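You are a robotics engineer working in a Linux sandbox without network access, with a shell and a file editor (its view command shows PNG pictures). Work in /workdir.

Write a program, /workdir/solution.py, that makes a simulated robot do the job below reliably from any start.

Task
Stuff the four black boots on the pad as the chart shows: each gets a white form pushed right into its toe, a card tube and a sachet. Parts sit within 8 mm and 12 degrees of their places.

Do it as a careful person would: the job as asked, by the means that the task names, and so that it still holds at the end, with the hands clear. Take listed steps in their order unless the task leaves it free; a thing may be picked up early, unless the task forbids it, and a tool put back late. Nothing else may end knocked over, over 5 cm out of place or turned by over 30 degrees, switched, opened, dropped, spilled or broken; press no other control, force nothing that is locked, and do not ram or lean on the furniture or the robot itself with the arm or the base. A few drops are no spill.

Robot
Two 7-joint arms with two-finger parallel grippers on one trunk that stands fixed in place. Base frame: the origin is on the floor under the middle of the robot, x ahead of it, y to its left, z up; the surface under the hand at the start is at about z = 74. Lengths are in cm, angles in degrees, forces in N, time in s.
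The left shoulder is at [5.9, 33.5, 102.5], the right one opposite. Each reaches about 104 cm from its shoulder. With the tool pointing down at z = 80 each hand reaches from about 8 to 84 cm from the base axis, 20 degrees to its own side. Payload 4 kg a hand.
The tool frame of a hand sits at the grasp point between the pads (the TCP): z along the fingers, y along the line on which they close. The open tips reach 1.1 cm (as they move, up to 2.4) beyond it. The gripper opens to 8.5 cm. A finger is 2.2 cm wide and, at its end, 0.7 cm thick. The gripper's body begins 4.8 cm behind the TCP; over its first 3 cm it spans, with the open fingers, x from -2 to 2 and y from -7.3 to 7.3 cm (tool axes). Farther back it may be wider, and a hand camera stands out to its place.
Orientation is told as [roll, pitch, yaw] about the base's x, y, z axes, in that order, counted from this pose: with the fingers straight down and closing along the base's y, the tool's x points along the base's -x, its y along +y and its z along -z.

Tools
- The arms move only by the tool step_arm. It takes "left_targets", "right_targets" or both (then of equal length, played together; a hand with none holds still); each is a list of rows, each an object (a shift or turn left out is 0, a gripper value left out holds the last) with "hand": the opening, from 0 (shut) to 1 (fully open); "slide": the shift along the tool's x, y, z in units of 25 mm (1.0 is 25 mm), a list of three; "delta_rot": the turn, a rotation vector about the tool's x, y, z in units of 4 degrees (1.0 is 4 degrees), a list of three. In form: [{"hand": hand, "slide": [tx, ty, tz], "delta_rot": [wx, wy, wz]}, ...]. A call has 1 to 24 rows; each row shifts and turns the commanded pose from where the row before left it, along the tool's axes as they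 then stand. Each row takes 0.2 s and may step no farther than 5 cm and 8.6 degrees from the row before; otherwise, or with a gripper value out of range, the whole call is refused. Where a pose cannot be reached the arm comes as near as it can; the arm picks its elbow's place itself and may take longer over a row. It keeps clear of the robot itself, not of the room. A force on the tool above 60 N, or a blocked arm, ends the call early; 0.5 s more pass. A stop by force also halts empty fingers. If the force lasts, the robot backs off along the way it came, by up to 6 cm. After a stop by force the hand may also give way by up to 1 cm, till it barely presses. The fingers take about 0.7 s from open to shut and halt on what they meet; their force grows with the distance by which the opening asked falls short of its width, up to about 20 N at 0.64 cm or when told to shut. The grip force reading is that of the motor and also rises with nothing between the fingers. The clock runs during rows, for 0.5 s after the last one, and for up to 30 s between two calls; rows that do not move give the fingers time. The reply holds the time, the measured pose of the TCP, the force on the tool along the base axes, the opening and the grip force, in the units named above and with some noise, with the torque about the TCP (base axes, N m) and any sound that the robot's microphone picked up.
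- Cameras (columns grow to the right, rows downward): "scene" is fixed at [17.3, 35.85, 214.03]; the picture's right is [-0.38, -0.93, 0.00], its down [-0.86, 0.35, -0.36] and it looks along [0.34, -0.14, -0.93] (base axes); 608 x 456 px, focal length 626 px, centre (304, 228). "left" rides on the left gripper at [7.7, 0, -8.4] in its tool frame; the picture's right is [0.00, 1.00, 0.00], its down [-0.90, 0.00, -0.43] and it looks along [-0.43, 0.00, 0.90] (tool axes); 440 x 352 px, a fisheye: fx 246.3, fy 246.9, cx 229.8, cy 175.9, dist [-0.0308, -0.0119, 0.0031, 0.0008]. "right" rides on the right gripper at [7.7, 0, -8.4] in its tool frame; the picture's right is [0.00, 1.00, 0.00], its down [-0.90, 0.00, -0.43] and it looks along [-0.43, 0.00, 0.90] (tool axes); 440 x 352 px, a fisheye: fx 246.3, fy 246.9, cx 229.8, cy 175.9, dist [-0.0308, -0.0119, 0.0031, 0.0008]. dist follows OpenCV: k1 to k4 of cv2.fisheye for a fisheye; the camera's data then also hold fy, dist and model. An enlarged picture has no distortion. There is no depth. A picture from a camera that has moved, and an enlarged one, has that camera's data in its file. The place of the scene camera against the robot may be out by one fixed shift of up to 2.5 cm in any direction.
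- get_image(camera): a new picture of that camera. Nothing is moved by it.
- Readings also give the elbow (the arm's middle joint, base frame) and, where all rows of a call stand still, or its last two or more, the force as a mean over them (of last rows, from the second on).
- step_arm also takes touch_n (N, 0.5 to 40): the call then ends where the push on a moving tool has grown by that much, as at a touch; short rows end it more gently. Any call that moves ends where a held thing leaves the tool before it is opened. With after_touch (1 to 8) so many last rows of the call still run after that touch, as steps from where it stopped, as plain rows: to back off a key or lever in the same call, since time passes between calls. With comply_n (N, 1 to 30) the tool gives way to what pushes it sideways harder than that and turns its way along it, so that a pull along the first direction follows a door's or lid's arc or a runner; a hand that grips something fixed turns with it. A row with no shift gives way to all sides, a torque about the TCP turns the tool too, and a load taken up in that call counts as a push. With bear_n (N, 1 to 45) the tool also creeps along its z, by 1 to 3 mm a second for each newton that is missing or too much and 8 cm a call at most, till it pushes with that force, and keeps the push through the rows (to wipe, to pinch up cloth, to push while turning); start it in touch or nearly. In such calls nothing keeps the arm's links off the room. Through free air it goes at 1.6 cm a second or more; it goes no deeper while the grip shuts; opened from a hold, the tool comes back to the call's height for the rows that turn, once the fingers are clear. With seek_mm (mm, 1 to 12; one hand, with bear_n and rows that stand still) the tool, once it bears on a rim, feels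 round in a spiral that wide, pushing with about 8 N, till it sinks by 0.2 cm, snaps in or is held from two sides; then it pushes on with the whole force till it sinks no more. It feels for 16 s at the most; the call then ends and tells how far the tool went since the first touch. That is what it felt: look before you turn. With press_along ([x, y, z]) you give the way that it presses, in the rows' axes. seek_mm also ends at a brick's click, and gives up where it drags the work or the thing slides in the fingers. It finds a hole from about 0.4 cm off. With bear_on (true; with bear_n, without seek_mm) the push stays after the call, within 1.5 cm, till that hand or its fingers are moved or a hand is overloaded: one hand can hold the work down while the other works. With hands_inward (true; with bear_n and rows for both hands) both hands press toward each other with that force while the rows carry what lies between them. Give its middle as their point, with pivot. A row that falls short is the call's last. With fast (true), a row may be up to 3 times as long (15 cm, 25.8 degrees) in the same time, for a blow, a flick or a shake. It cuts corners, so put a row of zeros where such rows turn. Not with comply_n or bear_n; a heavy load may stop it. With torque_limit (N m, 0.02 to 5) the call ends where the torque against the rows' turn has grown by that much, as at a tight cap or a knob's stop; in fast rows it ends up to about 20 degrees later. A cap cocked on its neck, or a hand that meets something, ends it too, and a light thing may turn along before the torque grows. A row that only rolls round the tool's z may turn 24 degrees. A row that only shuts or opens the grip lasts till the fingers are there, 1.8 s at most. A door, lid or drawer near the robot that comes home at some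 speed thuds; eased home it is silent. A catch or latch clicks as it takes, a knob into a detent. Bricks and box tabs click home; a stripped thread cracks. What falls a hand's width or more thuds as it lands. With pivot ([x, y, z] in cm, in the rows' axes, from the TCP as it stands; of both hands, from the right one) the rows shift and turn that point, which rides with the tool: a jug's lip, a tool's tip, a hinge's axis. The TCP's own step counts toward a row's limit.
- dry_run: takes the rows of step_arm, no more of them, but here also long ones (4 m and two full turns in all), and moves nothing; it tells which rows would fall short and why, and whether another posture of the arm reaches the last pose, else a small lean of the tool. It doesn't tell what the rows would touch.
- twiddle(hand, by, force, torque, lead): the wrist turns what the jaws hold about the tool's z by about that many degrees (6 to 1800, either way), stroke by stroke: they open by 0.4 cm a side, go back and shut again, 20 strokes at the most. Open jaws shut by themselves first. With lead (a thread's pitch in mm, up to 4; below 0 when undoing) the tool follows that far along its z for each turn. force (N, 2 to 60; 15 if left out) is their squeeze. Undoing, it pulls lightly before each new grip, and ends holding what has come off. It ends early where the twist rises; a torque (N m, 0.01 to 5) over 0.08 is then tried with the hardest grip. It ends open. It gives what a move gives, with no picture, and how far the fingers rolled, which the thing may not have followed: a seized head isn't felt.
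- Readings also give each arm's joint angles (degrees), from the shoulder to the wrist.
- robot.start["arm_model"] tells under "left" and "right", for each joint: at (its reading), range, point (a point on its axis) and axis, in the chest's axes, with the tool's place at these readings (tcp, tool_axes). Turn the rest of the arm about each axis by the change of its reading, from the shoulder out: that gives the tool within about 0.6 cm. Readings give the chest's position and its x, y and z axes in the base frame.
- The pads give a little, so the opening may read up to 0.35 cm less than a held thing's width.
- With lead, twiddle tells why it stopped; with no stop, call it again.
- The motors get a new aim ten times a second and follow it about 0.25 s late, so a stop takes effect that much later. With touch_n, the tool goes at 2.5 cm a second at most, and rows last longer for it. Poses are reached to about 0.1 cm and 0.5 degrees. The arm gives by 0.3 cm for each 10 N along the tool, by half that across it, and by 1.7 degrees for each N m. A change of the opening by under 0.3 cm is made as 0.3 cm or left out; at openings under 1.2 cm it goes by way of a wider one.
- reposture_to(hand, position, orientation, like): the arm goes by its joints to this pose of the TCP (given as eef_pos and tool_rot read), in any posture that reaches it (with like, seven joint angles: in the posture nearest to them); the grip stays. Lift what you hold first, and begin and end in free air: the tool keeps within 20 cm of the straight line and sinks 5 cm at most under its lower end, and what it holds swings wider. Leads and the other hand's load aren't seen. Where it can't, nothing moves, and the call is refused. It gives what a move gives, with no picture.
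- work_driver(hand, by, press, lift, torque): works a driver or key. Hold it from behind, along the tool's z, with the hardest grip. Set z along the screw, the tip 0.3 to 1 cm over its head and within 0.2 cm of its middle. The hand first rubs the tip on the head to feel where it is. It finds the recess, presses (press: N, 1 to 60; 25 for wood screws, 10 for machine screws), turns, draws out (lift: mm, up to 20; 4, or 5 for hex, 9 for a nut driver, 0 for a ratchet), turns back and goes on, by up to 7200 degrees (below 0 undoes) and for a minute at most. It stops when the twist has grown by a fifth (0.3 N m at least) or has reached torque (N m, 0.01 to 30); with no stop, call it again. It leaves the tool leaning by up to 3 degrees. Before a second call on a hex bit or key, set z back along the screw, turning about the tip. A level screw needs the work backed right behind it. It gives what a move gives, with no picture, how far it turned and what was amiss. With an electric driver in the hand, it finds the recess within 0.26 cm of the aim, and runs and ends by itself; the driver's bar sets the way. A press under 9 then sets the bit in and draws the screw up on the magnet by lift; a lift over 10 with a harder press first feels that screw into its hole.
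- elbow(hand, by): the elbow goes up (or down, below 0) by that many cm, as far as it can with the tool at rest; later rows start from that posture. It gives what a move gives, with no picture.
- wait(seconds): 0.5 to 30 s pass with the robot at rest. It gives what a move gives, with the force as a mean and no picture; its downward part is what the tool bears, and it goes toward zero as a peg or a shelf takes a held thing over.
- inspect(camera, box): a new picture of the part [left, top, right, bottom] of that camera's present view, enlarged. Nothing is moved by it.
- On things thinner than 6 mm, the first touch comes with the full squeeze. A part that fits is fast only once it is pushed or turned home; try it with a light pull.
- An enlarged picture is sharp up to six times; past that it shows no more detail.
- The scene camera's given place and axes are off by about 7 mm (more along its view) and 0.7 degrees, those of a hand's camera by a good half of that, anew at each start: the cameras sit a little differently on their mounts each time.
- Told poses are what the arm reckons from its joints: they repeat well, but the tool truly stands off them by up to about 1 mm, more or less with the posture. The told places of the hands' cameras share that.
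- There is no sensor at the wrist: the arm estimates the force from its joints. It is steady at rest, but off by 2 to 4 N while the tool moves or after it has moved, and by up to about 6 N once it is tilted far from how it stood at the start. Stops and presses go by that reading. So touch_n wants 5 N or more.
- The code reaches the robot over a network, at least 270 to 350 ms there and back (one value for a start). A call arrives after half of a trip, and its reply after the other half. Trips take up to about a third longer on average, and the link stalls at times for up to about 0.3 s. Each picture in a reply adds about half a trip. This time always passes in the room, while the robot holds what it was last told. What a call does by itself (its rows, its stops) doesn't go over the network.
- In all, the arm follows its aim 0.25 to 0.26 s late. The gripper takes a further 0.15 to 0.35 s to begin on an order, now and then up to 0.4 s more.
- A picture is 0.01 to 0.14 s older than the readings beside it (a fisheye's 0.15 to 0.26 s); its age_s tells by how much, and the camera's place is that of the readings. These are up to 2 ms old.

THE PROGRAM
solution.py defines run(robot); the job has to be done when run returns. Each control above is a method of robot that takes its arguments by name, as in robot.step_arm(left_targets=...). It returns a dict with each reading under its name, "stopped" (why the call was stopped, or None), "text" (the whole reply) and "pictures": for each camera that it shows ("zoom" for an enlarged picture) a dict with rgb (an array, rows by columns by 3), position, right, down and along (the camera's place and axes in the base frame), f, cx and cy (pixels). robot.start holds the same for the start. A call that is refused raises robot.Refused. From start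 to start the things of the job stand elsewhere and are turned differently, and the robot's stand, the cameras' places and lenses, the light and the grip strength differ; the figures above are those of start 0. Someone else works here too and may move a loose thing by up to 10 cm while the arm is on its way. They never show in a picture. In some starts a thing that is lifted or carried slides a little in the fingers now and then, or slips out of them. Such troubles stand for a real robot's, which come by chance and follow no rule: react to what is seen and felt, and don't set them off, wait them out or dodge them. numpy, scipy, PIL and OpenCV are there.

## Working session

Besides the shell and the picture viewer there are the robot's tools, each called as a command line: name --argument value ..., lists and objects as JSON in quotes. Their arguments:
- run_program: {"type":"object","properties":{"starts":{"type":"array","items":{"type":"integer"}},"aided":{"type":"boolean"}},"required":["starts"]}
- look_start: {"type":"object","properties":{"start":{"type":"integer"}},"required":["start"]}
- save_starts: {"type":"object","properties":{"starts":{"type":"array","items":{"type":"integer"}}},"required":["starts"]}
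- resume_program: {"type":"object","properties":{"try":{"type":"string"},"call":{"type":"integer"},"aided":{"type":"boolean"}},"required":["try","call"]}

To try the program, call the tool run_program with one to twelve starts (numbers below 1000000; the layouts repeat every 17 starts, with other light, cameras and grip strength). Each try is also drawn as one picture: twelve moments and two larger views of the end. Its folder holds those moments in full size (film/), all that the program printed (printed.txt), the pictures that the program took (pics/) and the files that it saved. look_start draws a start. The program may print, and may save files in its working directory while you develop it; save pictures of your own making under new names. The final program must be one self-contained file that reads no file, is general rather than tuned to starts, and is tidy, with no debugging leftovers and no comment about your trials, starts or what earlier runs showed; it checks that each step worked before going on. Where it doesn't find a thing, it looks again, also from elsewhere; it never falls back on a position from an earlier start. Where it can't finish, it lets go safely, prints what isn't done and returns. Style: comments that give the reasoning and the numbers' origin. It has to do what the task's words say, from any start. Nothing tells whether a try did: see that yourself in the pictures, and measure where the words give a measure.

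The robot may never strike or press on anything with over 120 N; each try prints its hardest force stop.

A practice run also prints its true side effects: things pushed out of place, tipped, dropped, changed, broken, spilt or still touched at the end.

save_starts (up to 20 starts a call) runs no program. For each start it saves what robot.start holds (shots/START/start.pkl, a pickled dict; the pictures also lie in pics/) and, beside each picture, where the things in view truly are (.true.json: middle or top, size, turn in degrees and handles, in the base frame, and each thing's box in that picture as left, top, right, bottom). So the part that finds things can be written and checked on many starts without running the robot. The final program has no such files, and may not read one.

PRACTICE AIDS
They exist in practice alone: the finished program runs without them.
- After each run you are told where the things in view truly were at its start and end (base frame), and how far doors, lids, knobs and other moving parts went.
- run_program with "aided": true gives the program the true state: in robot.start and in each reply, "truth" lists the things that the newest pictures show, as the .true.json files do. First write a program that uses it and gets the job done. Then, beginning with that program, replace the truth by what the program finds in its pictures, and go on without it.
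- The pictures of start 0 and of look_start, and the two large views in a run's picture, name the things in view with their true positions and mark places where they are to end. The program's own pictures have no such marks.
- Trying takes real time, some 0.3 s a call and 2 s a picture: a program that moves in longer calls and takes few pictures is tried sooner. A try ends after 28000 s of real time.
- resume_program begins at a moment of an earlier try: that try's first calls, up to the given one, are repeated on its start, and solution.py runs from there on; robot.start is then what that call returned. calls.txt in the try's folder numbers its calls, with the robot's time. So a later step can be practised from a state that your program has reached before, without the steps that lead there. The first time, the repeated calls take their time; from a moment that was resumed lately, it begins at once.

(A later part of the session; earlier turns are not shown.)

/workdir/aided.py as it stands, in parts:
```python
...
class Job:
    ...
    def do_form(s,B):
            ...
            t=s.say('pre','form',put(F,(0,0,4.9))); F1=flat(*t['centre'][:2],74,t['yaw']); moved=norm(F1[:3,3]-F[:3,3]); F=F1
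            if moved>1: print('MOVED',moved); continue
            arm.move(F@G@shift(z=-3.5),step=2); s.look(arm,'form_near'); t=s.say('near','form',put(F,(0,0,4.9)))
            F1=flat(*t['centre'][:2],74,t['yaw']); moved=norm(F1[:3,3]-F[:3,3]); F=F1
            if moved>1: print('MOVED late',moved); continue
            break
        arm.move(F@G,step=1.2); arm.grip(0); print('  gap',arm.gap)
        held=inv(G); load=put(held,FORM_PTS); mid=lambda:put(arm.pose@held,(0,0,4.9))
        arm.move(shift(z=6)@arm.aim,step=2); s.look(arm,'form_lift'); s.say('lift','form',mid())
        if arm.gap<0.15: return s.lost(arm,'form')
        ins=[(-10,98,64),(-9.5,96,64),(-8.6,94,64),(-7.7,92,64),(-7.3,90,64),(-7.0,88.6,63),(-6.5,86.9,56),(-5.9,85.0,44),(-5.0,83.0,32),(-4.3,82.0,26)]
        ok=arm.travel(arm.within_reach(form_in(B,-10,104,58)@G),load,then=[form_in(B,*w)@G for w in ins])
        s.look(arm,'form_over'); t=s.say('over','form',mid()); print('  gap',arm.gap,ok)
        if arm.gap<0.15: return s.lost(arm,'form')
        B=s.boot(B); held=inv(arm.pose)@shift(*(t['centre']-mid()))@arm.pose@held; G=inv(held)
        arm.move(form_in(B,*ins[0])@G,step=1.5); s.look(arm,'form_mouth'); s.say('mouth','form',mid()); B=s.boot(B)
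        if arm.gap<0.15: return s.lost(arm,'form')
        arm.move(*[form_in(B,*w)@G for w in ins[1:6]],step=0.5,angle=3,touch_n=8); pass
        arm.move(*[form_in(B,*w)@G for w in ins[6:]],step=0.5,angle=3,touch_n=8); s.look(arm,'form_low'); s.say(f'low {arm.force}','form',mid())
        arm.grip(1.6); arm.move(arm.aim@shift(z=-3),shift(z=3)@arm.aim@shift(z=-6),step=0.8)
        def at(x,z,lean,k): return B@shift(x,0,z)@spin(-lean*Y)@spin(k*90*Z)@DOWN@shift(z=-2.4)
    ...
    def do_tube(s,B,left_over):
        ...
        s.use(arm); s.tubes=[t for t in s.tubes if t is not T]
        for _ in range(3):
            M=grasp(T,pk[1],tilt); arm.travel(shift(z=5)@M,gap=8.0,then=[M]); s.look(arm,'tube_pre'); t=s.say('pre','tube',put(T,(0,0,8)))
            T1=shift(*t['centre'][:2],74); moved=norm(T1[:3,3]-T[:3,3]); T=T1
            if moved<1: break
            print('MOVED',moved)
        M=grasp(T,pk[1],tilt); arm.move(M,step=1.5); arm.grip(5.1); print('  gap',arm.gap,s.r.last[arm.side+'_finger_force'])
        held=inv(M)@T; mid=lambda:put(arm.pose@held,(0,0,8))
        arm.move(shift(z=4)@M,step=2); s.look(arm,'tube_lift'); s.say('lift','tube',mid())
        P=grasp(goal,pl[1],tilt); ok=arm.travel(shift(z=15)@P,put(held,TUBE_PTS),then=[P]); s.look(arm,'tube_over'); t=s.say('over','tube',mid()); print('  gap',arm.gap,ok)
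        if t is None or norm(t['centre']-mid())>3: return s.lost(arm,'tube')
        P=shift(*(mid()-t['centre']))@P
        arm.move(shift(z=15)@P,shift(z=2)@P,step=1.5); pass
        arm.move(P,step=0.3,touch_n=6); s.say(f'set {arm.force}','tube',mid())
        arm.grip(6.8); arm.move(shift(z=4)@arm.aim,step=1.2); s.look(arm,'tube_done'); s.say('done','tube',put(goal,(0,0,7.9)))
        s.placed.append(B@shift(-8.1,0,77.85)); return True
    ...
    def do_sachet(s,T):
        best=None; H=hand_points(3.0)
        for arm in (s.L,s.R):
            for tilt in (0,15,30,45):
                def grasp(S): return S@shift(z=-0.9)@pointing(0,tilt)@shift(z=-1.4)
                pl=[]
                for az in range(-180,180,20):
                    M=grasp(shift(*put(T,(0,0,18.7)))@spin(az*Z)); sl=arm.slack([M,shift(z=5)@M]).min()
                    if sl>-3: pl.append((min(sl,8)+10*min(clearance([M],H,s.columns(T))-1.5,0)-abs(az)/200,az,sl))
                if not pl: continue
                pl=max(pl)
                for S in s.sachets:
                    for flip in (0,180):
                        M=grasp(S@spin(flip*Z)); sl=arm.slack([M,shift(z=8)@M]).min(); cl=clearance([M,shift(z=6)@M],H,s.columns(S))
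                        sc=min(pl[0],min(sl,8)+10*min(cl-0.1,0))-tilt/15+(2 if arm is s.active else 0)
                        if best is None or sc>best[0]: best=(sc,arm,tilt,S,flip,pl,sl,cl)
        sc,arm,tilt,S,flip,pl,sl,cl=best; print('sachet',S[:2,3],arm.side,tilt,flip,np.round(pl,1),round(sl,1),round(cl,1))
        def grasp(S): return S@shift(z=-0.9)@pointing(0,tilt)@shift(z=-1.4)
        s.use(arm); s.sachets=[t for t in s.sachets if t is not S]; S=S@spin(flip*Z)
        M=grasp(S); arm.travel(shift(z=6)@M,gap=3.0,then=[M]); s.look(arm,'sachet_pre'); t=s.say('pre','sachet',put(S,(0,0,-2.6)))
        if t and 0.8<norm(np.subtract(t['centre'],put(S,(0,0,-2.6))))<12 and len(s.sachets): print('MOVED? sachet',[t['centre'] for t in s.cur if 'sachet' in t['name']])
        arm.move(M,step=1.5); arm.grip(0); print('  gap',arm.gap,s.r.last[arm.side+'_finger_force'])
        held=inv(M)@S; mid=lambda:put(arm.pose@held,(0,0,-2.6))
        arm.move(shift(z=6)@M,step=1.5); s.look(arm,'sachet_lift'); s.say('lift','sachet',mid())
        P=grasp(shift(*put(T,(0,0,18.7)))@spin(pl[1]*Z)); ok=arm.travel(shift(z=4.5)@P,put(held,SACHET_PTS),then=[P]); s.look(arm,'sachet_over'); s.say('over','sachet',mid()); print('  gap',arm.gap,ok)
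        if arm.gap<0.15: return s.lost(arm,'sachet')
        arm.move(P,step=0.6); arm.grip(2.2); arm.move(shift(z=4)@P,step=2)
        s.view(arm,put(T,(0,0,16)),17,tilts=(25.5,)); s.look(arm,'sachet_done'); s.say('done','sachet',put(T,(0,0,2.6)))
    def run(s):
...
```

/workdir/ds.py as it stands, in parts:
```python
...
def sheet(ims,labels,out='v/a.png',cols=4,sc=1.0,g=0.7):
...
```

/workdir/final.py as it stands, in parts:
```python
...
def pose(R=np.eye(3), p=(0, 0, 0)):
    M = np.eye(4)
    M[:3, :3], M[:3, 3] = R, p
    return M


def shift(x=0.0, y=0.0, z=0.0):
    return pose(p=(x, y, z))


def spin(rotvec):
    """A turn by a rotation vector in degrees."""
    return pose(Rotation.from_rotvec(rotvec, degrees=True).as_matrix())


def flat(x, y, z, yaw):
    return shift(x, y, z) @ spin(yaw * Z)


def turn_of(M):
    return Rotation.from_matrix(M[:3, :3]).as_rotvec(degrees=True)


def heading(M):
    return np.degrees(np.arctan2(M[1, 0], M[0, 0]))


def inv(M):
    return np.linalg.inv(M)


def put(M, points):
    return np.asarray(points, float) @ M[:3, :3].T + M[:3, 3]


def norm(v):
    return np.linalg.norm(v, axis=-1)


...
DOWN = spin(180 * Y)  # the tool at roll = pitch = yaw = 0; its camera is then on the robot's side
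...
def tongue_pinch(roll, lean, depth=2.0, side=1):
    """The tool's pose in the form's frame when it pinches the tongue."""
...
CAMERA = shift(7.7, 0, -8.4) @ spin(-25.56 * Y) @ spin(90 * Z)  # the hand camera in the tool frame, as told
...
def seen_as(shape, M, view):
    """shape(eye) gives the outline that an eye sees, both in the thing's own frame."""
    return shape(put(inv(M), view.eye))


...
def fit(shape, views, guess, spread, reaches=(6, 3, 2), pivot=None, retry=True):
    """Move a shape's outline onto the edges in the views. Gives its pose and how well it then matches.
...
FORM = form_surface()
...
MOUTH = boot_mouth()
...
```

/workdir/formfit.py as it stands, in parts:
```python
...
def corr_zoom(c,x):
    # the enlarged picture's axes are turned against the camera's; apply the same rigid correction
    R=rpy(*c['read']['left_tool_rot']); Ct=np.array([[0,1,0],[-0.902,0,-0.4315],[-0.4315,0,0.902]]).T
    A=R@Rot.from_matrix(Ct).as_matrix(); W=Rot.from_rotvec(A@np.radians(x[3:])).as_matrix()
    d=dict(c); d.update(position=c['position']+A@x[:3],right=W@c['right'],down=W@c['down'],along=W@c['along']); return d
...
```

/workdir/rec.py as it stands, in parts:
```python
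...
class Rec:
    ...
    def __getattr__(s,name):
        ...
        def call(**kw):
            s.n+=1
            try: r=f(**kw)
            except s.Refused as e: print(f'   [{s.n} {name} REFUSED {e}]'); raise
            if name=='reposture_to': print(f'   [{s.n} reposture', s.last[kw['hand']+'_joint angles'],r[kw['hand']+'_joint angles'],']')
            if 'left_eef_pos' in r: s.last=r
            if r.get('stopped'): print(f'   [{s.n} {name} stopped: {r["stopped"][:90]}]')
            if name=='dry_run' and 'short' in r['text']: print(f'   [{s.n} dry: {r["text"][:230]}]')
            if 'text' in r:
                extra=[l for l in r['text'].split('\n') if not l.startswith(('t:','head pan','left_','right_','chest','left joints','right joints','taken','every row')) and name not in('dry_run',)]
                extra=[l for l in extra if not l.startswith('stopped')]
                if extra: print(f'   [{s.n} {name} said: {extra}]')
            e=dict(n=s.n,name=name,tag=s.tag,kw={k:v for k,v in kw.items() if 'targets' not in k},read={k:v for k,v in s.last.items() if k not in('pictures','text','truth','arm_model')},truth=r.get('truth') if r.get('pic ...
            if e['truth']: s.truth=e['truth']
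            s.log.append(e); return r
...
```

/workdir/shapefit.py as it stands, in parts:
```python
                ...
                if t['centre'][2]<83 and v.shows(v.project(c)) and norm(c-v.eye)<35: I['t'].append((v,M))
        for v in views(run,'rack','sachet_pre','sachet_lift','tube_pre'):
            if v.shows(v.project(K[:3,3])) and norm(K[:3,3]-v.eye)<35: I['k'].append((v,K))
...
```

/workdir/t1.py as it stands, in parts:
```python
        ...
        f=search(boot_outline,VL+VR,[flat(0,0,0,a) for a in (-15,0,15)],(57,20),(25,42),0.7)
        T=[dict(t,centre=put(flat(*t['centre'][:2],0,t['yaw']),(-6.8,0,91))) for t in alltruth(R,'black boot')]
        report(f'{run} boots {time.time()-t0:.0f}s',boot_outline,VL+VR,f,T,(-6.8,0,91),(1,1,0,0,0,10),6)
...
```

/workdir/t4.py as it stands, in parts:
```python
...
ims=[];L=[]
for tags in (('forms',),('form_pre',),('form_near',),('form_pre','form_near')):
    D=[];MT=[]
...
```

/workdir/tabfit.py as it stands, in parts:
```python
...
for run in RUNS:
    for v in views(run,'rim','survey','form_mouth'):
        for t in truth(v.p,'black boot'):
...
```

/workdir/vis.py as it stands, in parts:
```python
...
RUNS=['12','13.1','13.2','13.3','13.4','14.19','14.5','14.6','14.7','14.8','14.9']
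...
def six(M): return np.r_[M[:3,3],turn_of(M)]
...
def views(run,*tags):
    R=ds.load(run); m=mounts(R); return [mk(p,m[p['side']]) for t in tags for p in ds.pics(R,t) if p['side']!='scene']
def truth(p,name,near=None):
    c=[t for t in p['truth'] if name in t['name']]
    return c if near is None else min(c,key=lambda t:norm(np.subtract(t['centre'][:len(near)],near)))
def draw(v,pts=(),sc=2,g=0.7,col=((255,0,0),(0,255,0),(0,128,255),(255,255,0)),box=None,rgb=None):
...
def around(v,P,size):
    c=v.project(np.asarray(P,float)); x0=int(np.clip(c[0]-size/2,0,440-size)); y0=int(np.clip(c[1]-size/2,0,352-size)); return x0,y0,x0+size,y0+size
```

```bash
cd /workdir && cat > t5.py <<'E'
from vis import *
ims=[];L=[];D=[]
def toolpose(read,side): return pose(Rotation.from_euler('xyz',read[side+'_tool_rot'],degrees=True).as_matrix(),read[side+'_eef_pos'])@DOWN
for run in RUNS:
    V=sorted(views(run,'form_near','form_lift','form_over','form_mouth'),key=lambda v:v.p['n'])
    for v in V:
        tool=v.told@inv(CAMERA)
        if v.p['tag']=='form_near':
            t=truth(v.p,'form',put(tool,(0,0,12))); M=flat(*t['centre'][:2],74,t['yaw'])
            G=min((tongue_pinch(*g) for g in [(18,30,2,1),(20,35,2,1),(15,25,2,1),(20,40,2,1),(18,30,2,-1),(20,35,2,-1)]),key=lambda G:norm(turn_of(inv(M@G)@tool))); held=inv(G); continue
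        if v.gap<0.2: continue
        F0=tool@held; t=truth(v.p,'form',put(F0,(0,0,4.9)))
        F,m=fit(form_outline,[v],F0,(0.6,0.2,0.6,3,6,3),(10,6,3,2),pivot=tool@shift(z=1.4))
        e=F[:3,:3].T@(put(F,(0,0,4.9))-t['centre']); e0=F[:3,:3].T@(put(F0,(0,0,4.9))-t['centre'])
        tilt=np.degrees(np.arccos(F[2,2]))
        D.append(np.r_[e,e0,tilt-t['tilt'],np.degrees(np.arccos(F0[2,2]))-t['tilt'],m,['form_lift','form_over','form_mouth'].index(v.p['tag'])])
        if (norm(e)>0.35 or norm(e0)>0.45) and len(ims)<12:
            ims.append(draw(v,[put(F0,seen_as(form_outline,F0,v)[:,0]),put(F,seen_as(form_outline,F,v)[:,0])],2,1.0,box=around(v,put(F,(-4,0,6)),200))); L.append(f'{run} {v.p["tag"]} {m:.2f} {e} {e0}')
D=np.array(D)
for k in range(3):
    d=D[D[:,-1]==k]; print(len(d),'mean',d.mean(0)[:-1],'\n  std',d.std(0)[:-1],'\n  max',abs(d).max(0)[:-2],d[:,-2].min())
ds.sheet(ims,L,g=1)
E
time python t5.py
```

```text
43 mean [-0.03 -0.05 -0.02 -0.06 -0.01 -0.06  1.59 -2.92  0.58] 
  std [0.97 0.26 0.77 0.06 0.09 0.06 3.72 0.35 0.05] 
  max [ 4.02  0.73  3.49  0.19  0.2   0.21 11.9   3.9 ] 0.4784401666515884
43 mean [-0.86 -0.04  0.78  0.05 -0.    0.04  2.9   2.88  0.63] 
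  std [0.31 0.13 0.24 0.09 0.13 0.1  0.5  0.21 0.05] 
  max [1.37 0.37 1.22 0.27 0.37 0.42 3.85 3.63] 0.4902241400514356
43 mean [-0.93 -0.05  0.87  0.07 -0.01  0.08  2.89  2.59  0.61] 
  std [0.31 0.17 0.19 0.13 0.14 0.14 0.85 0.89 0.05] 
  max [1.36 0.5  1.26 0.7  0.41 0.59 3.82 3.85] 0.4739984872091413
real	1m13.353s
user	0m55.698s
sys	0m0.269s
```

View /workdir/v/a.png

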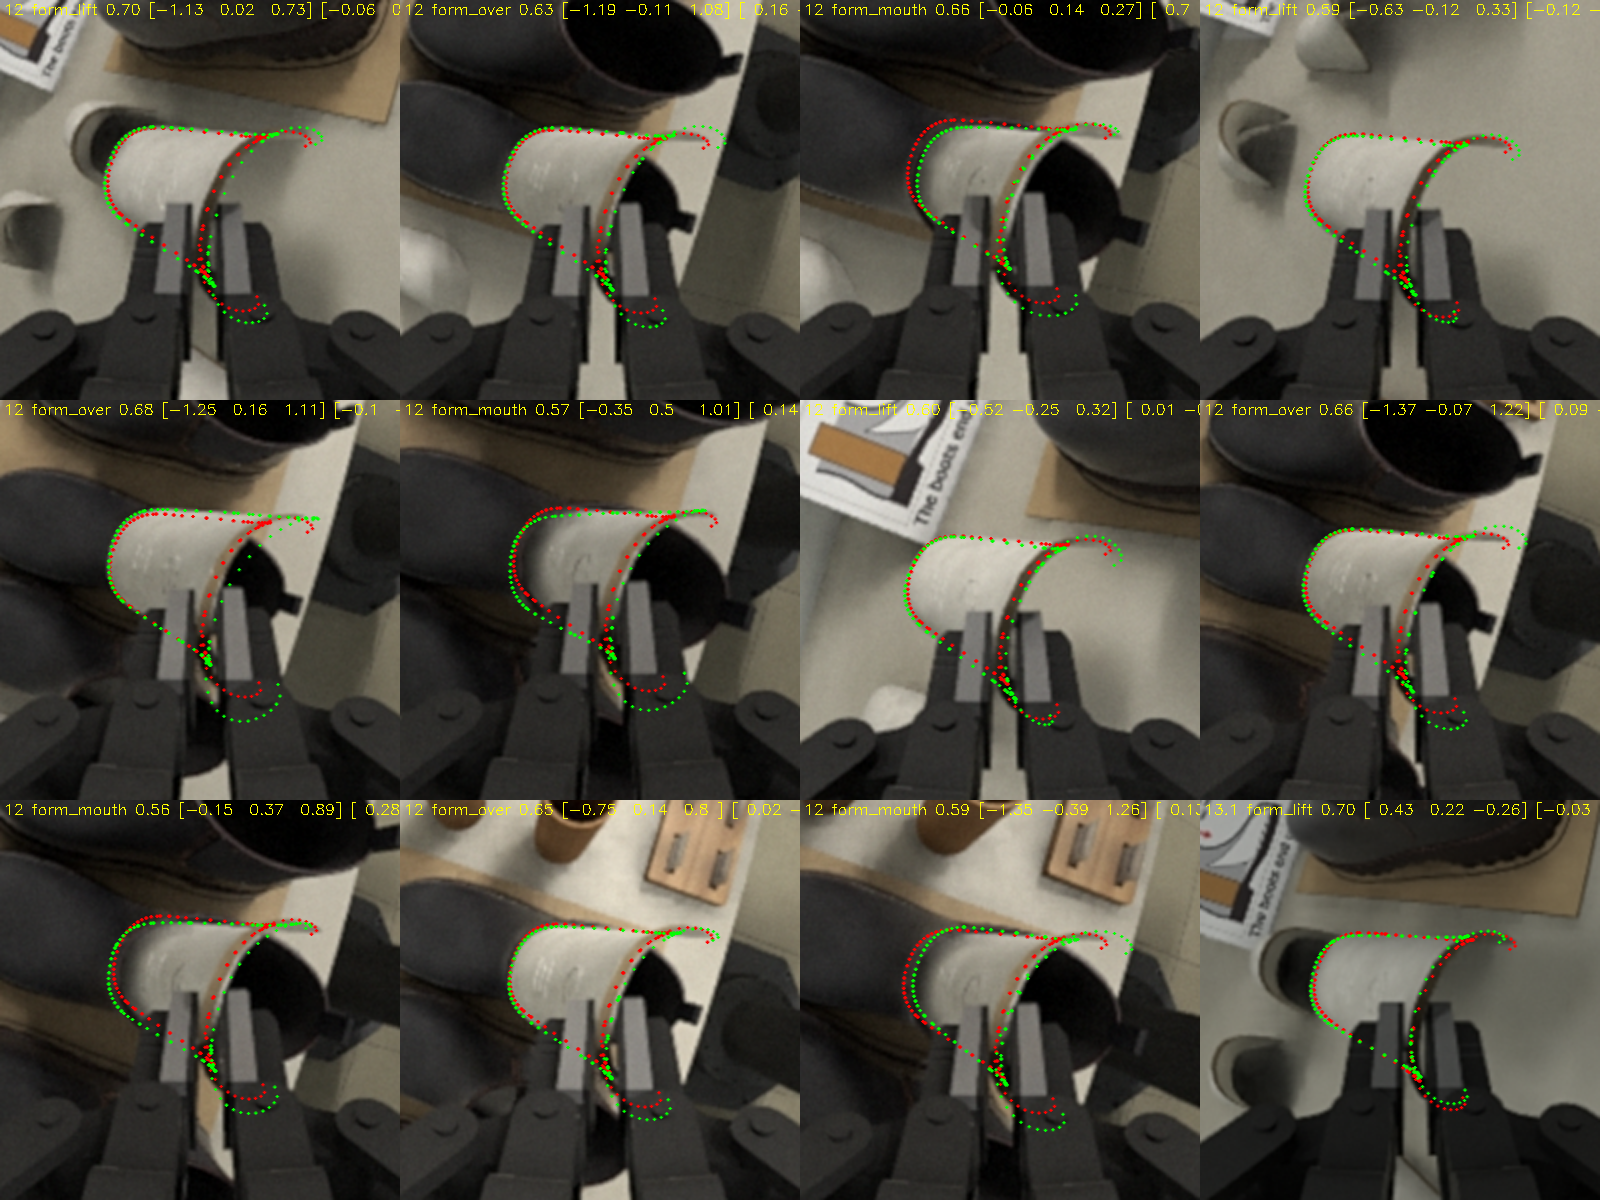

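```bash
cd /workdir && cat > t5.py <<'E'
from vis import *
I=[]
for run in RUNS:
    V=sorted(views(run,'form_near','form_lift','form_over','form_mouth'),key=lambda v:v.p['n'])
    for v in V:
        tool=v.told@inv(CAMERA)
        if v.p['tag']=='form_near':
            t=truth(v.p,'form',put(tool,(0,0,12))); M=flat(*t['centre'][:2],74,t['yaw'])
            g=min([(18,30,2,1),(20,35,2,1),(15,25,2,1),(20,40,2,1),(18,30,2,-1),(20,35,2,-1)],key=lambda g:norm(turn_of(inv(M@tongue_pinch(*g))@tool))); held=inv(tongue_pinch(*g)); continue
        if v.gap<0.2: continue
        F0=tool@held; t=truth(v.p,'form',put(F0,(0,0,4.9))); I.append((run,v,tool,held,t,g))
import collections; print(collections.Counter(i[-1] for i in I))
def res(F,t): 
    return np.r_[F[:3,:3].T@(put(F,(0,0,4.9))-t['centre']),np.degrees(np.arccos(F[2,2]))-t['tilt'],(heading(F)-t['yaw']+180)%360-180]
# mean correction in the tool frame
C=lambda x:shift(z=1.4)@shift(*x[:3])@spin(x[3:])@shift(z=-1.4)
J=[i for i in I if i[-1][3]==1]
x=least_squares(lambda x:np.concatenate([res(tool@C(x)@held,t)*(1,1,1,.1,.05) for run,v,tool,held,t,g in J]),np.zeros(6)+.01,loss='soft_l1',f_scale=.1).x; print('corr',x)
for k in ('form_lift','form_over','form_mouth'):
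    D=[]
    for run,v,tool,held,t,g in J:
        if v.p['tag']!=k: continue
        F0=tool@C(x)@held; F,m=fit(form_outline,[v],F0,(0.3,0,0.3,0,3,0),(8,5,3,2),pivot=tool@shift(z=1.4),retry=False)
        P=tool@shift(z=1.4); D.append(np.r_[res(F0,t),res(F,t),six(inv(P)@F@inv(F0)@P)[[0,2,4]],m])
        if norm(D[-1][:3])>0.3: print('  ',run,k,D[-1])
    D=np.array(D); print(k,len(D),'\n mean',D.mean(0),'\n  std',D.std(0),'\n  max',abs(D).max(0))
E
time python t5.py
```

```text
Counter({(18, 30, 2, 1): 117, (15, 25, 2, 1): 6, (20, 35, 2, 1): 6})
corr [ 0.01  0.43  0.12  2.69 -0.66  1.71]
form_lift 43 
 mean [-0.08  0.   -0.06  0.01 -0.06  0.81 -0.17 -0.95  0.04 -0.14 -0.52  1.16  0.12  0.53] 
  std [0.06 0.08 0.06 0.36 0.61 0.32 0.09 0.32 0.36 0.66 0.25 0.4  0.7  0.05] 
  max [0.23 0.19 0.23 1.27 1.24 2.18 0.42 2.22 1.27 1.28 1.5  2.96 2.07 0.67]
   12 form_over [ 0.02 -0.06  0.3  -0.06 -1.1   0.98 -0.13 -0.71  0.28  0.04 -0.56  1.26 -0.99  0.54]
   14.5 form_over [-0.04  0.38  0.06  0.37  3.57 -0.42  0.36  0.48  0.23  3.1   0.26 -0.5   0.41  0.37]
   14.5 form_over [-0.26  0.29  0.43 -0.09  0.98  0.74  0.08 -0.55 -0.25  0.42 -0.6   1.29  0.49  0.41]
   14.7 form_over [-0.16  0.38  0.02  0.82  3.07 -0.19  0.11  0.18  0.37  1.52  0.13 -0.02  1.37  0.3 ]
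form_over 43 
 mean [ 0.03  0.01  0.03  0.07  0.1   0.66 -0.18 -0.57 -0.04 -0.28 -0.33  0.84  0.34  0.53] 
  std [0.08 0.13 0.1  0.22 1.12 0.26 0.14 0.24 0.28 1.08 0.16 0.31 0.59 0.07] 
  max [0.26 0.38 0.43 0.82 3.57 1.03 0.51 0.85 0.78 3.1  0.67 1.29 1.69 0.64]
   12 form_mouth [ 0.69 -0.19  0.08 -3.41 -0.58  1.03 -0.18 -0.3  -3.2   0.28 -0.2   0.45 -0.64  0.5 ]
   12 form_mouth [ 0.16 -0.18  0.54 -2.64 -3.86  0.55 -0.18  0.11 -2.63 -3.8  -0.3   0.49 -0.05  0.43]
   12 form_mouth [ 0.28 -0.13  0.47 -2.63 -2.59  0.5  -0.08  0.21 -2.21 -0.91 -0.06  0.31 -1.25  0.54]
   12 form_mouth [ 0.16 -0.17  0.57 -2.55 -3.73  0.59 -0.18  0.1  -2.64 -4.09 -0.36  0.54  0.27  0.42]
   14.5 form_mouth [-0.07  0.37  0.16  0.18  3.94  0.76  0.13 -0.62 -0.3   1.94 -0.55  1.06  1.49  0.39]
   14.5 form_mouth [-0.23  0.21  0.43 -0.65  1.04  0.73  0.02 -0.53 -0.7   0.82 -0.56  1.26  0.15  0.41]
   14.7 form_mouth [-0.14  0.43  0.08  1.04  3.08 -0.41  0.46  0.36  1.15  3.52  0.22 -0.33 -0.32  0.3 ]
form_mouth 43 
 mean [ 0.06  0.01  0.08 -0.22 -0.03  0.72 -0.16 -0.56 -0.25 -0.15 -0.35  0.88  0.09  0.5 ] 
  std [0.13 0.13 0.15 0.89 1.49 0.23 0.15 0.28 0.86 1.33 0.18 0.29 0.76 0.06] 
  max [0.69 0.43 0.57 3.41 3.94 1.03 0.5  0.89 3.2  4.09 0.93 1.27 2.57 0.6 ]
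real	0m14.299s
user	0m8.752s
sys	0m0.468s
```

```bash
cd /workdir && sed -i 's/(0.3,0,0.3,0,3,0),(8,5,3,2)/(0.1,0,0,0,4,0),(8,5,3,2)/; s/^x=least_squares.*/x=least_squares(lambda x:np.r_[np.concatenate([res(tool@C(x)@held,t)*(1,1,1,.1,.05) for run,v,tool,held,t,g in J]),x[1]*float(__import__("sys").argv[1])],np.zeros(6)+.01,loss="soft_l1",f_scale=.1).x; print("corr",x)/' t5.py && python t5.py 100 | grep -v '^   12'
```

```text
Counter({(18, 30, 2, 1): 117, (15, 25, 2, 1): 6, (20, 35, 2, 1): 6})
corr [-0.14  0.   -0.04  1.15  1.68 -2.31]
form_lift 43 
 mean [-0.03  0.03 -0.01 -0.04 -0.49 -0.07  0.05  0.02 -0.99  0.47  0.2  -0.   -1.42  0.5 ] 
  std [0.06 0.08 0.06 0.35 0.6  0.07 0.08 0.07 0.55 0.59 0.13 0.   0.75 0.05] 
  max [0.17 0.2  0.19 1.16 1.51 0.23 0.2  0.22 2.44 1.7  0.33 0.   2.67 0.59]
   14.5 form_over [ 0.01  0.39  0.13  2.85  2.87 -0.04  0.23  0.25  3.    3.62  0.28  0.   -0.58  0.46]
   14.5 form_over [-0.23  0.28  0.49  2.37  0.32 -0.3   0.21  0.59  2.82  2.52  0.36 -0.   -1.7   0.43]
   14.7 form_over [-0.11  0.4   0.09  3.29  2.38 -0.06  0.16  0.13  2.48 -1.99 -0.28  0.    3.6   0.52]
form_over 43 
 mean [ 0.08  0.03  0.09  2.55 -0.59  0.06  0.02  0.11  2.67 -0.01  0.08 -0.   -0.44  0.49] 
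  std [0.08 0.13 0.1  0.23 1.1  0.09 0.11 0.12 0.28 1.27 0.16 0.   1.04 0.06] 
  max [0.27 0.4  0.49 3.29 2.87 0.3  0.23 0.59 3.29 4.23 0.36 0.   3.6  0.63]
   14.5 form_mouth [-0.02  0.38  0.23  2.65  3.14 -0.07  0.23  0.34  2.78  3.94  0.26 -0.   -0.51  0.4 ]
   14.5 form_mouth [-0.2   0.2   0.49  1.82  0.24 -0.28  0.14  0.59  2.31  3.16  0.37 -0.   -1.84  0.41]
   14.7 form_mouth [-0.09  0.45  0.16  3.51  2.28 -0.04  0.22  0.2   2.64 -3.18 -0.31 -0.    3.74  0.54]
form_mouth 43 
 mean [ 0.11  0.02  0.13  2.25 -0.84  0.1   0.04  0.14  2.35 -0.28  0.04 -0.   -0.35  0.47] 
  std [0.13 0.13 0.15 0.89 1.49 0.14 0.1  0.15 0.84 1.51 0.16 0.   0.98 0.06] 
  max [0.74 0.45 0.61 3.51 4.71 0.76 0.23 0.63 3.08 5.4  0.37 0.   3.74 0.61]
```

```bash
cd /workdir && cat > t6.py <<'E'
from vis import *
I=[];rows=[]
for run in RUNS:
    for v in views(run,'form_in'):
        axis=v.eye+21*v.camera[:3,2]; b=truth(v.p,'black boot',axis[:2]+(7,0)); B=flat(*b['centre'][:2],0,b['yaw']); t=truth(v.p,'form',put(B,(0,0,82)))
        c=put(inv(B),t['centre']); I.append((run,v,B,c,t)); rows.append(np.r_[c,t['tilt'],t['yaw']-b['yaw']])
rows=np.array(rows); rows=rows[rows[:,0].argsort()]; print(rows[::5]); print(rows[-3:])
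ims=[];L=[]
for run,v,B,c,t in I[::7][:12]:
    F=B@shift(*c)@spin((t['yaw']-heading(B))*Z)@spin(t['tilt']*Y)@shift(z=-4.9)
    ims.append(draw(v,[put(F,FORM[0,6:25]),put(B,MOUTH[:,0])],2.4,0.6,box=around(v,put(B,(-7,0,90)),170))); L.append(f'{run} {c}')
ds.sheet(ims,L,g=1)
E
python t6.py
```

```text
[[-2.7   0.3  82.4   2.    2.  ]
 [-1.9   0.03 82.    5.    2.  ]
 [-1.8  -0.03 82.    5.   -1.  ]
 [-1.61  0.14 82.    5.    1.  ]
 [-1.5  -0.17 82.    5.    2.  ]
 [-1.5  -0.1  82.    5.    2.  ]
 [-1.41 -0.13 81.9   5.    1.  ]
 [-1.31  0.23 81.9   5.   -1.  ]
 [-1.19  0.16 81.9   5.    1.  ]
 [ 3.7   0.04 81.4   2.    0.  ]
 [ 3.8  -0.07 81.4   3.    1.  ]
 [ 3.8  -0.2  81.4   3.    2.  ]
 [ 3.81  0.   81.4   3.    0.  ]
 [ 3.9  -0.1  81.4   3.    1.  ]
 [ 3.9   0.03 81.4   3.    0.  ]
 [ 3.9   0.06 81.4   3.   -1.  ]]
[[ 3.91 -0.03 81.4   3.    1.  ]
 [ 3.91 -0.03 81.4   3.   -1.  ]
 [ 4.1  -0.11 81.4   3.   -2.  ]]
```

View /workdir/v/a.png

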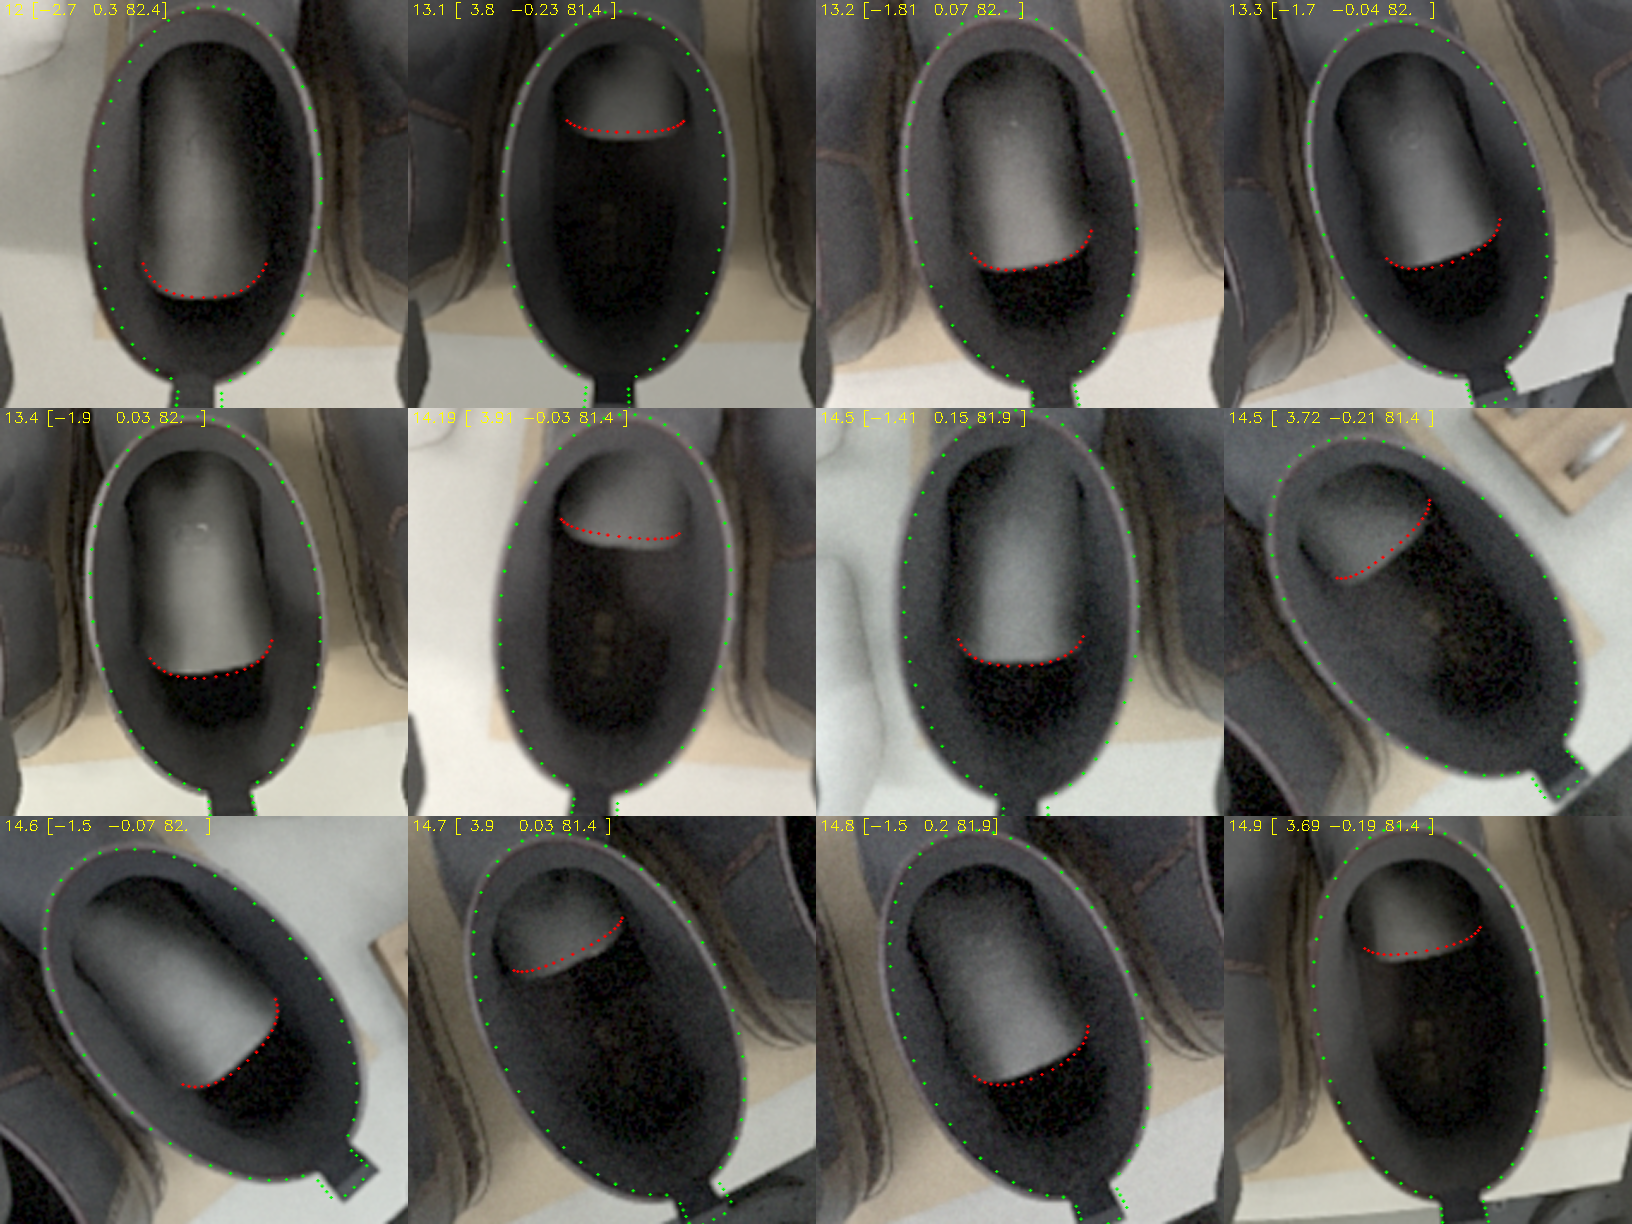

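```bash
cd /workdir && cat > t7.py <<'E'
from vis import *
ims=[];L=[]
for run in ['13.2','14.5','14.7']:
    for tag,size in (('rack',176),('sachet_pre',176),('sachet_lift',176),('sachet_over',176),('sachet_done',110)):
        V=views(run,tag); v=V[min(len(V)-1,1)]
        c=v.eye+20*v.camera[:3,2] if tag in('rack','sachet_done') else put(v.told@inv(CAMERA),(0,0,7 if tag=='sachet_pre' else 4))
        ims.append(draw(v,[],352/size,0.8 if tag!='sachet_done' else 0.5,box=around(v,c,size))); L.append(f'{run} {tag}')
ds.sheet(ims,L,g=1,cols=5)
E
python t7.py
```

```text
Traceback (most recent call last):
  File "/workdir/t7.py", line 5, in <module>
    V=views(run,tag); v=V[min(len(V)-1,1)]
                        ~^^^^^^^^^^^^^^^^^
IndexError: list index out of range
```

View /workdir/v/a.png

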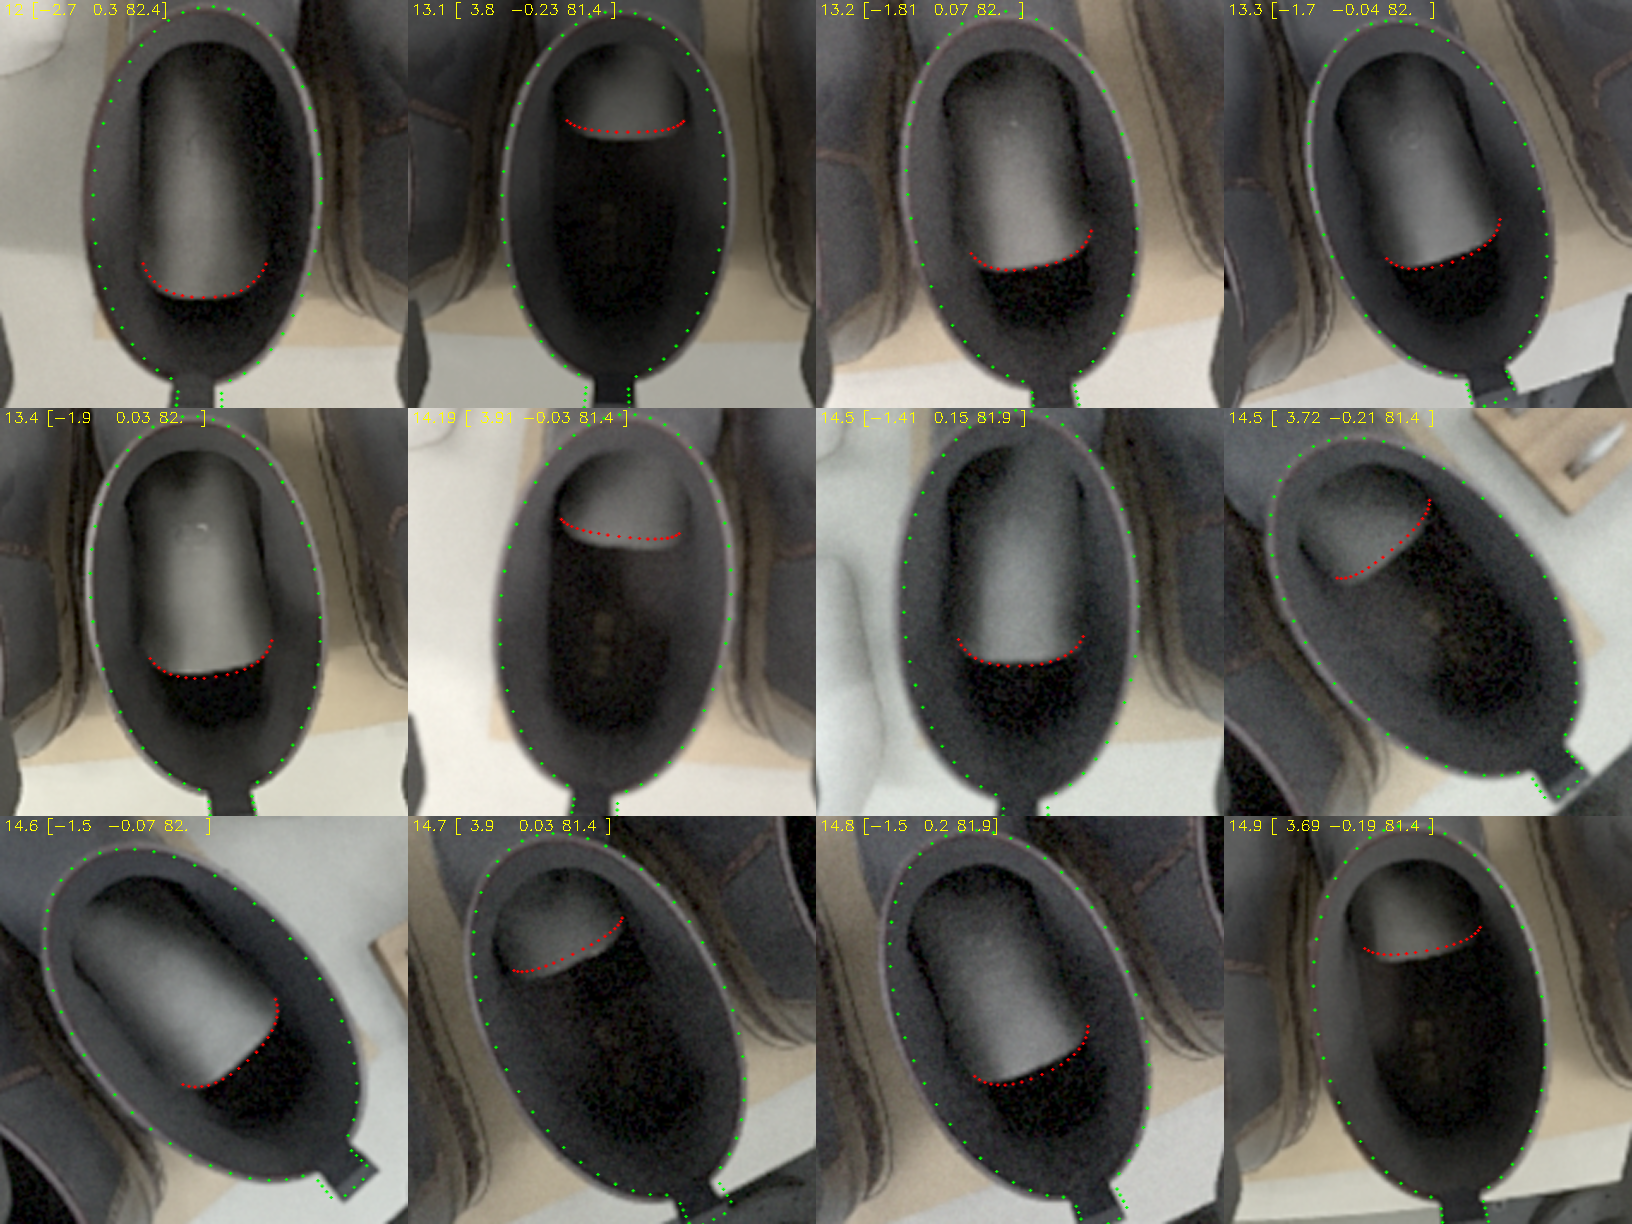

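```bash
cd /workdir && sed -i "s/\['13.2','14.5','14.7'\]/['14.19','14.5','14.7']/" t7.py && python t7.py && echo ok
```

```text
ok
```

View /workdir/v/a.png

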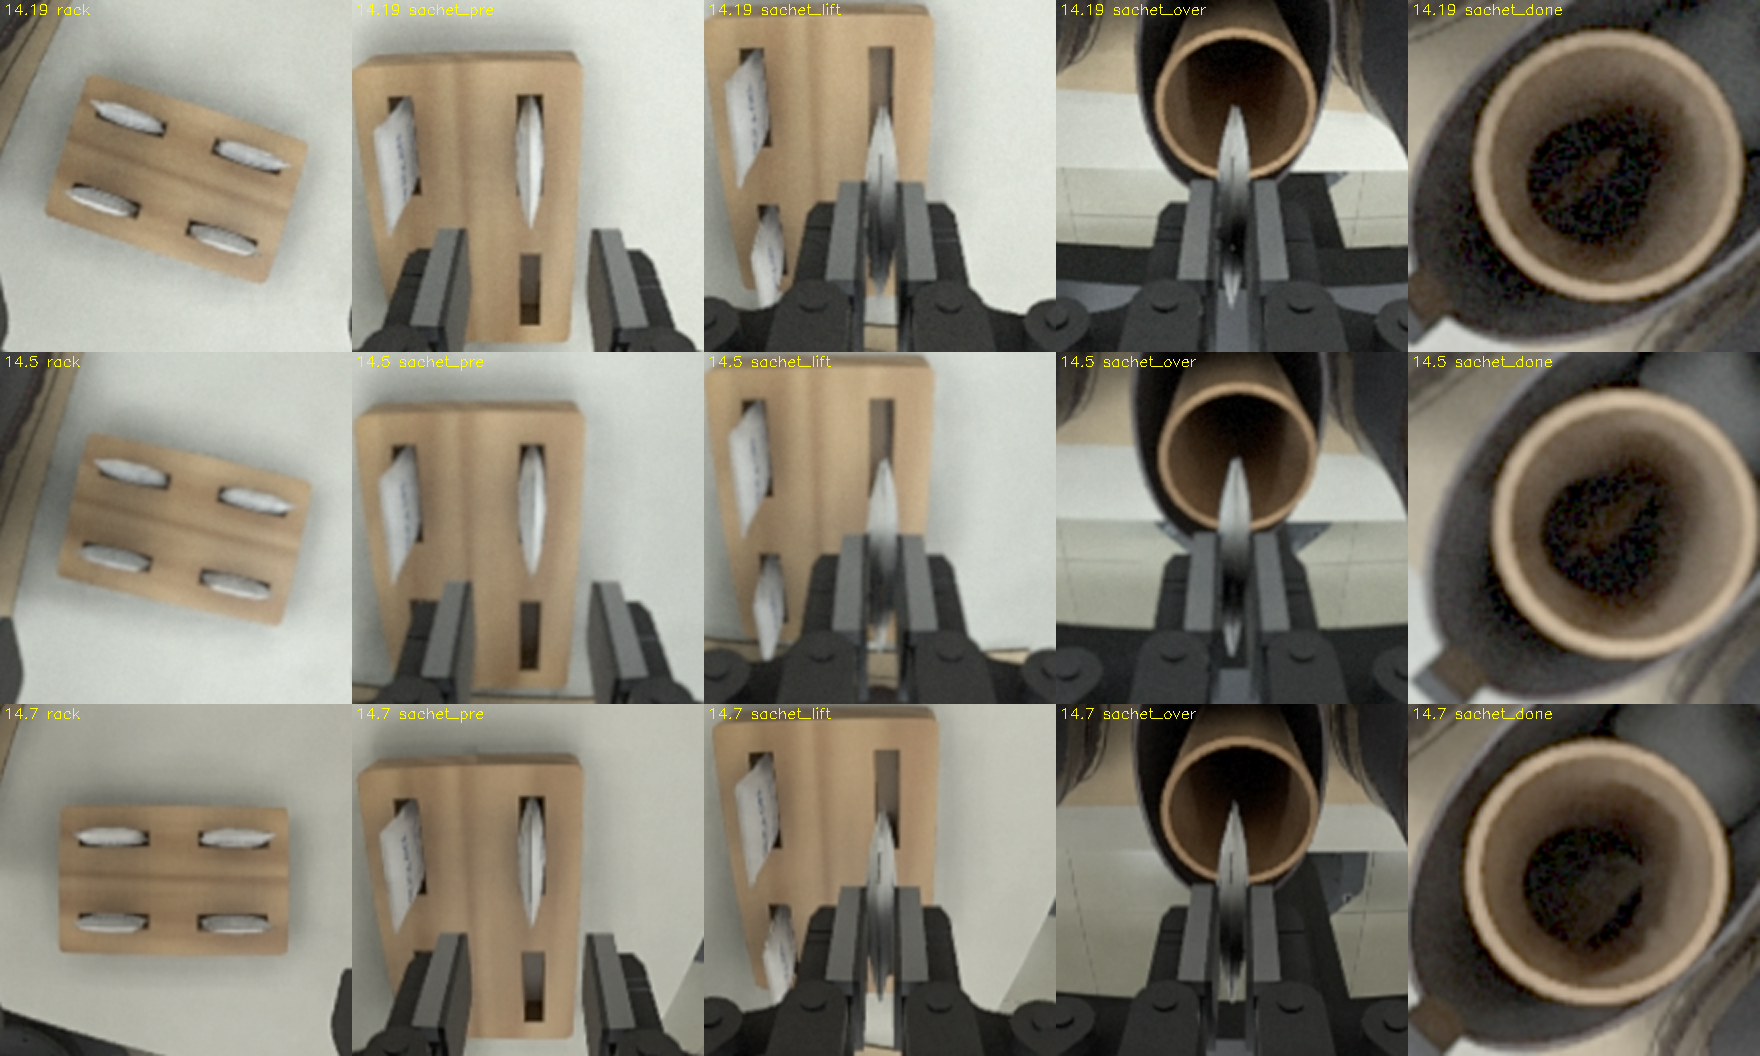

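```bash
cd /workdir && cat > t8.py <<'E'
from vis import *
for name,tags,off in (('sachet',('sachet_lift','sachet_over'),(0,0,3.1)),('tube',('tube_lift','tube_over'),None)):
  for run in RUNS:
    out=[]
    for v in sorted(views(run,*tags),key=lambda v:v.p['n']):
        tool=v.told@inv(CAMERA); T=truth(v.p,name)
        if not T: continue
        t=truth(v.p,name,put(tool,(0,0,3))); 
        if name=='sachet':
            c=put(inv(tool),t['centre']); lean=np.degrees(np.arccos(-tool[2,2]))
            if norm(c)<6 and (norm(c-off)>0.3 or t['tilt']>2): out.append(f"{v.p['tag'][7:]} {c} tilt {t['tilt']} (tool {lean:.0f})")
        else:
            c=t['centre']-put(tool,(0,0,0.85))
            if norm(c-(0,0,-7.3))>0.35 or t['tilt']>2: out.append(f"{v.p['tag'][5:]} {c} tilt {t['tilt']}")
    if out: print(name,run,*out,sep='\n   ')
E
python t8.py
```

```text
sachet
   12
   over [-0.03 -0.17  3.41] tilt 0 (tool 0)
   lift [0.01 0.12 3.58] tilt 1 (tool 0)
   over [-0.11  0.1   3.61] tilt 1 (tool 0)
sachet
   13.1
   lift [-0.53  0.09  3.03] tilt 0 (tool 15)
   over [-0.6  -0.11  3.06] tilt 0 (tool 15)
sachet
   14.19
   lift [-0.46 -0.19  3.1 ] tilt 1 (tool 15)
   over [-0.34  0.02  3.09] tilt 1 (tool 15)
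sachet
   14.5
   over [-0.08 -0.13  3.98] tilt 2 (tool 0)
   lift [-0.48 -0.05  3.11] tilt 0 (tool 15)
   over [-0.44 -0.17  3.46] tilt 0 (tool 15)
   lift [-0.88 -0.07  2.86] tilt 0 (tool 30)
   over [-1.17 -0.17  3.74] tilt 2 (tool 30)
sachet
   14.6
   lift [-0.5   0.11  3.07] tilt 1 (tool 15)
   over [-0.42 -0.19  3.08] tilt 1 (tool 15)
sachet
   14.7
   over [-0.63  0.04  3.2 ] tilt 0 (tool 15)
tube
   14.9
   over [  0.05  -0.95 -21.67] tilt 6
```

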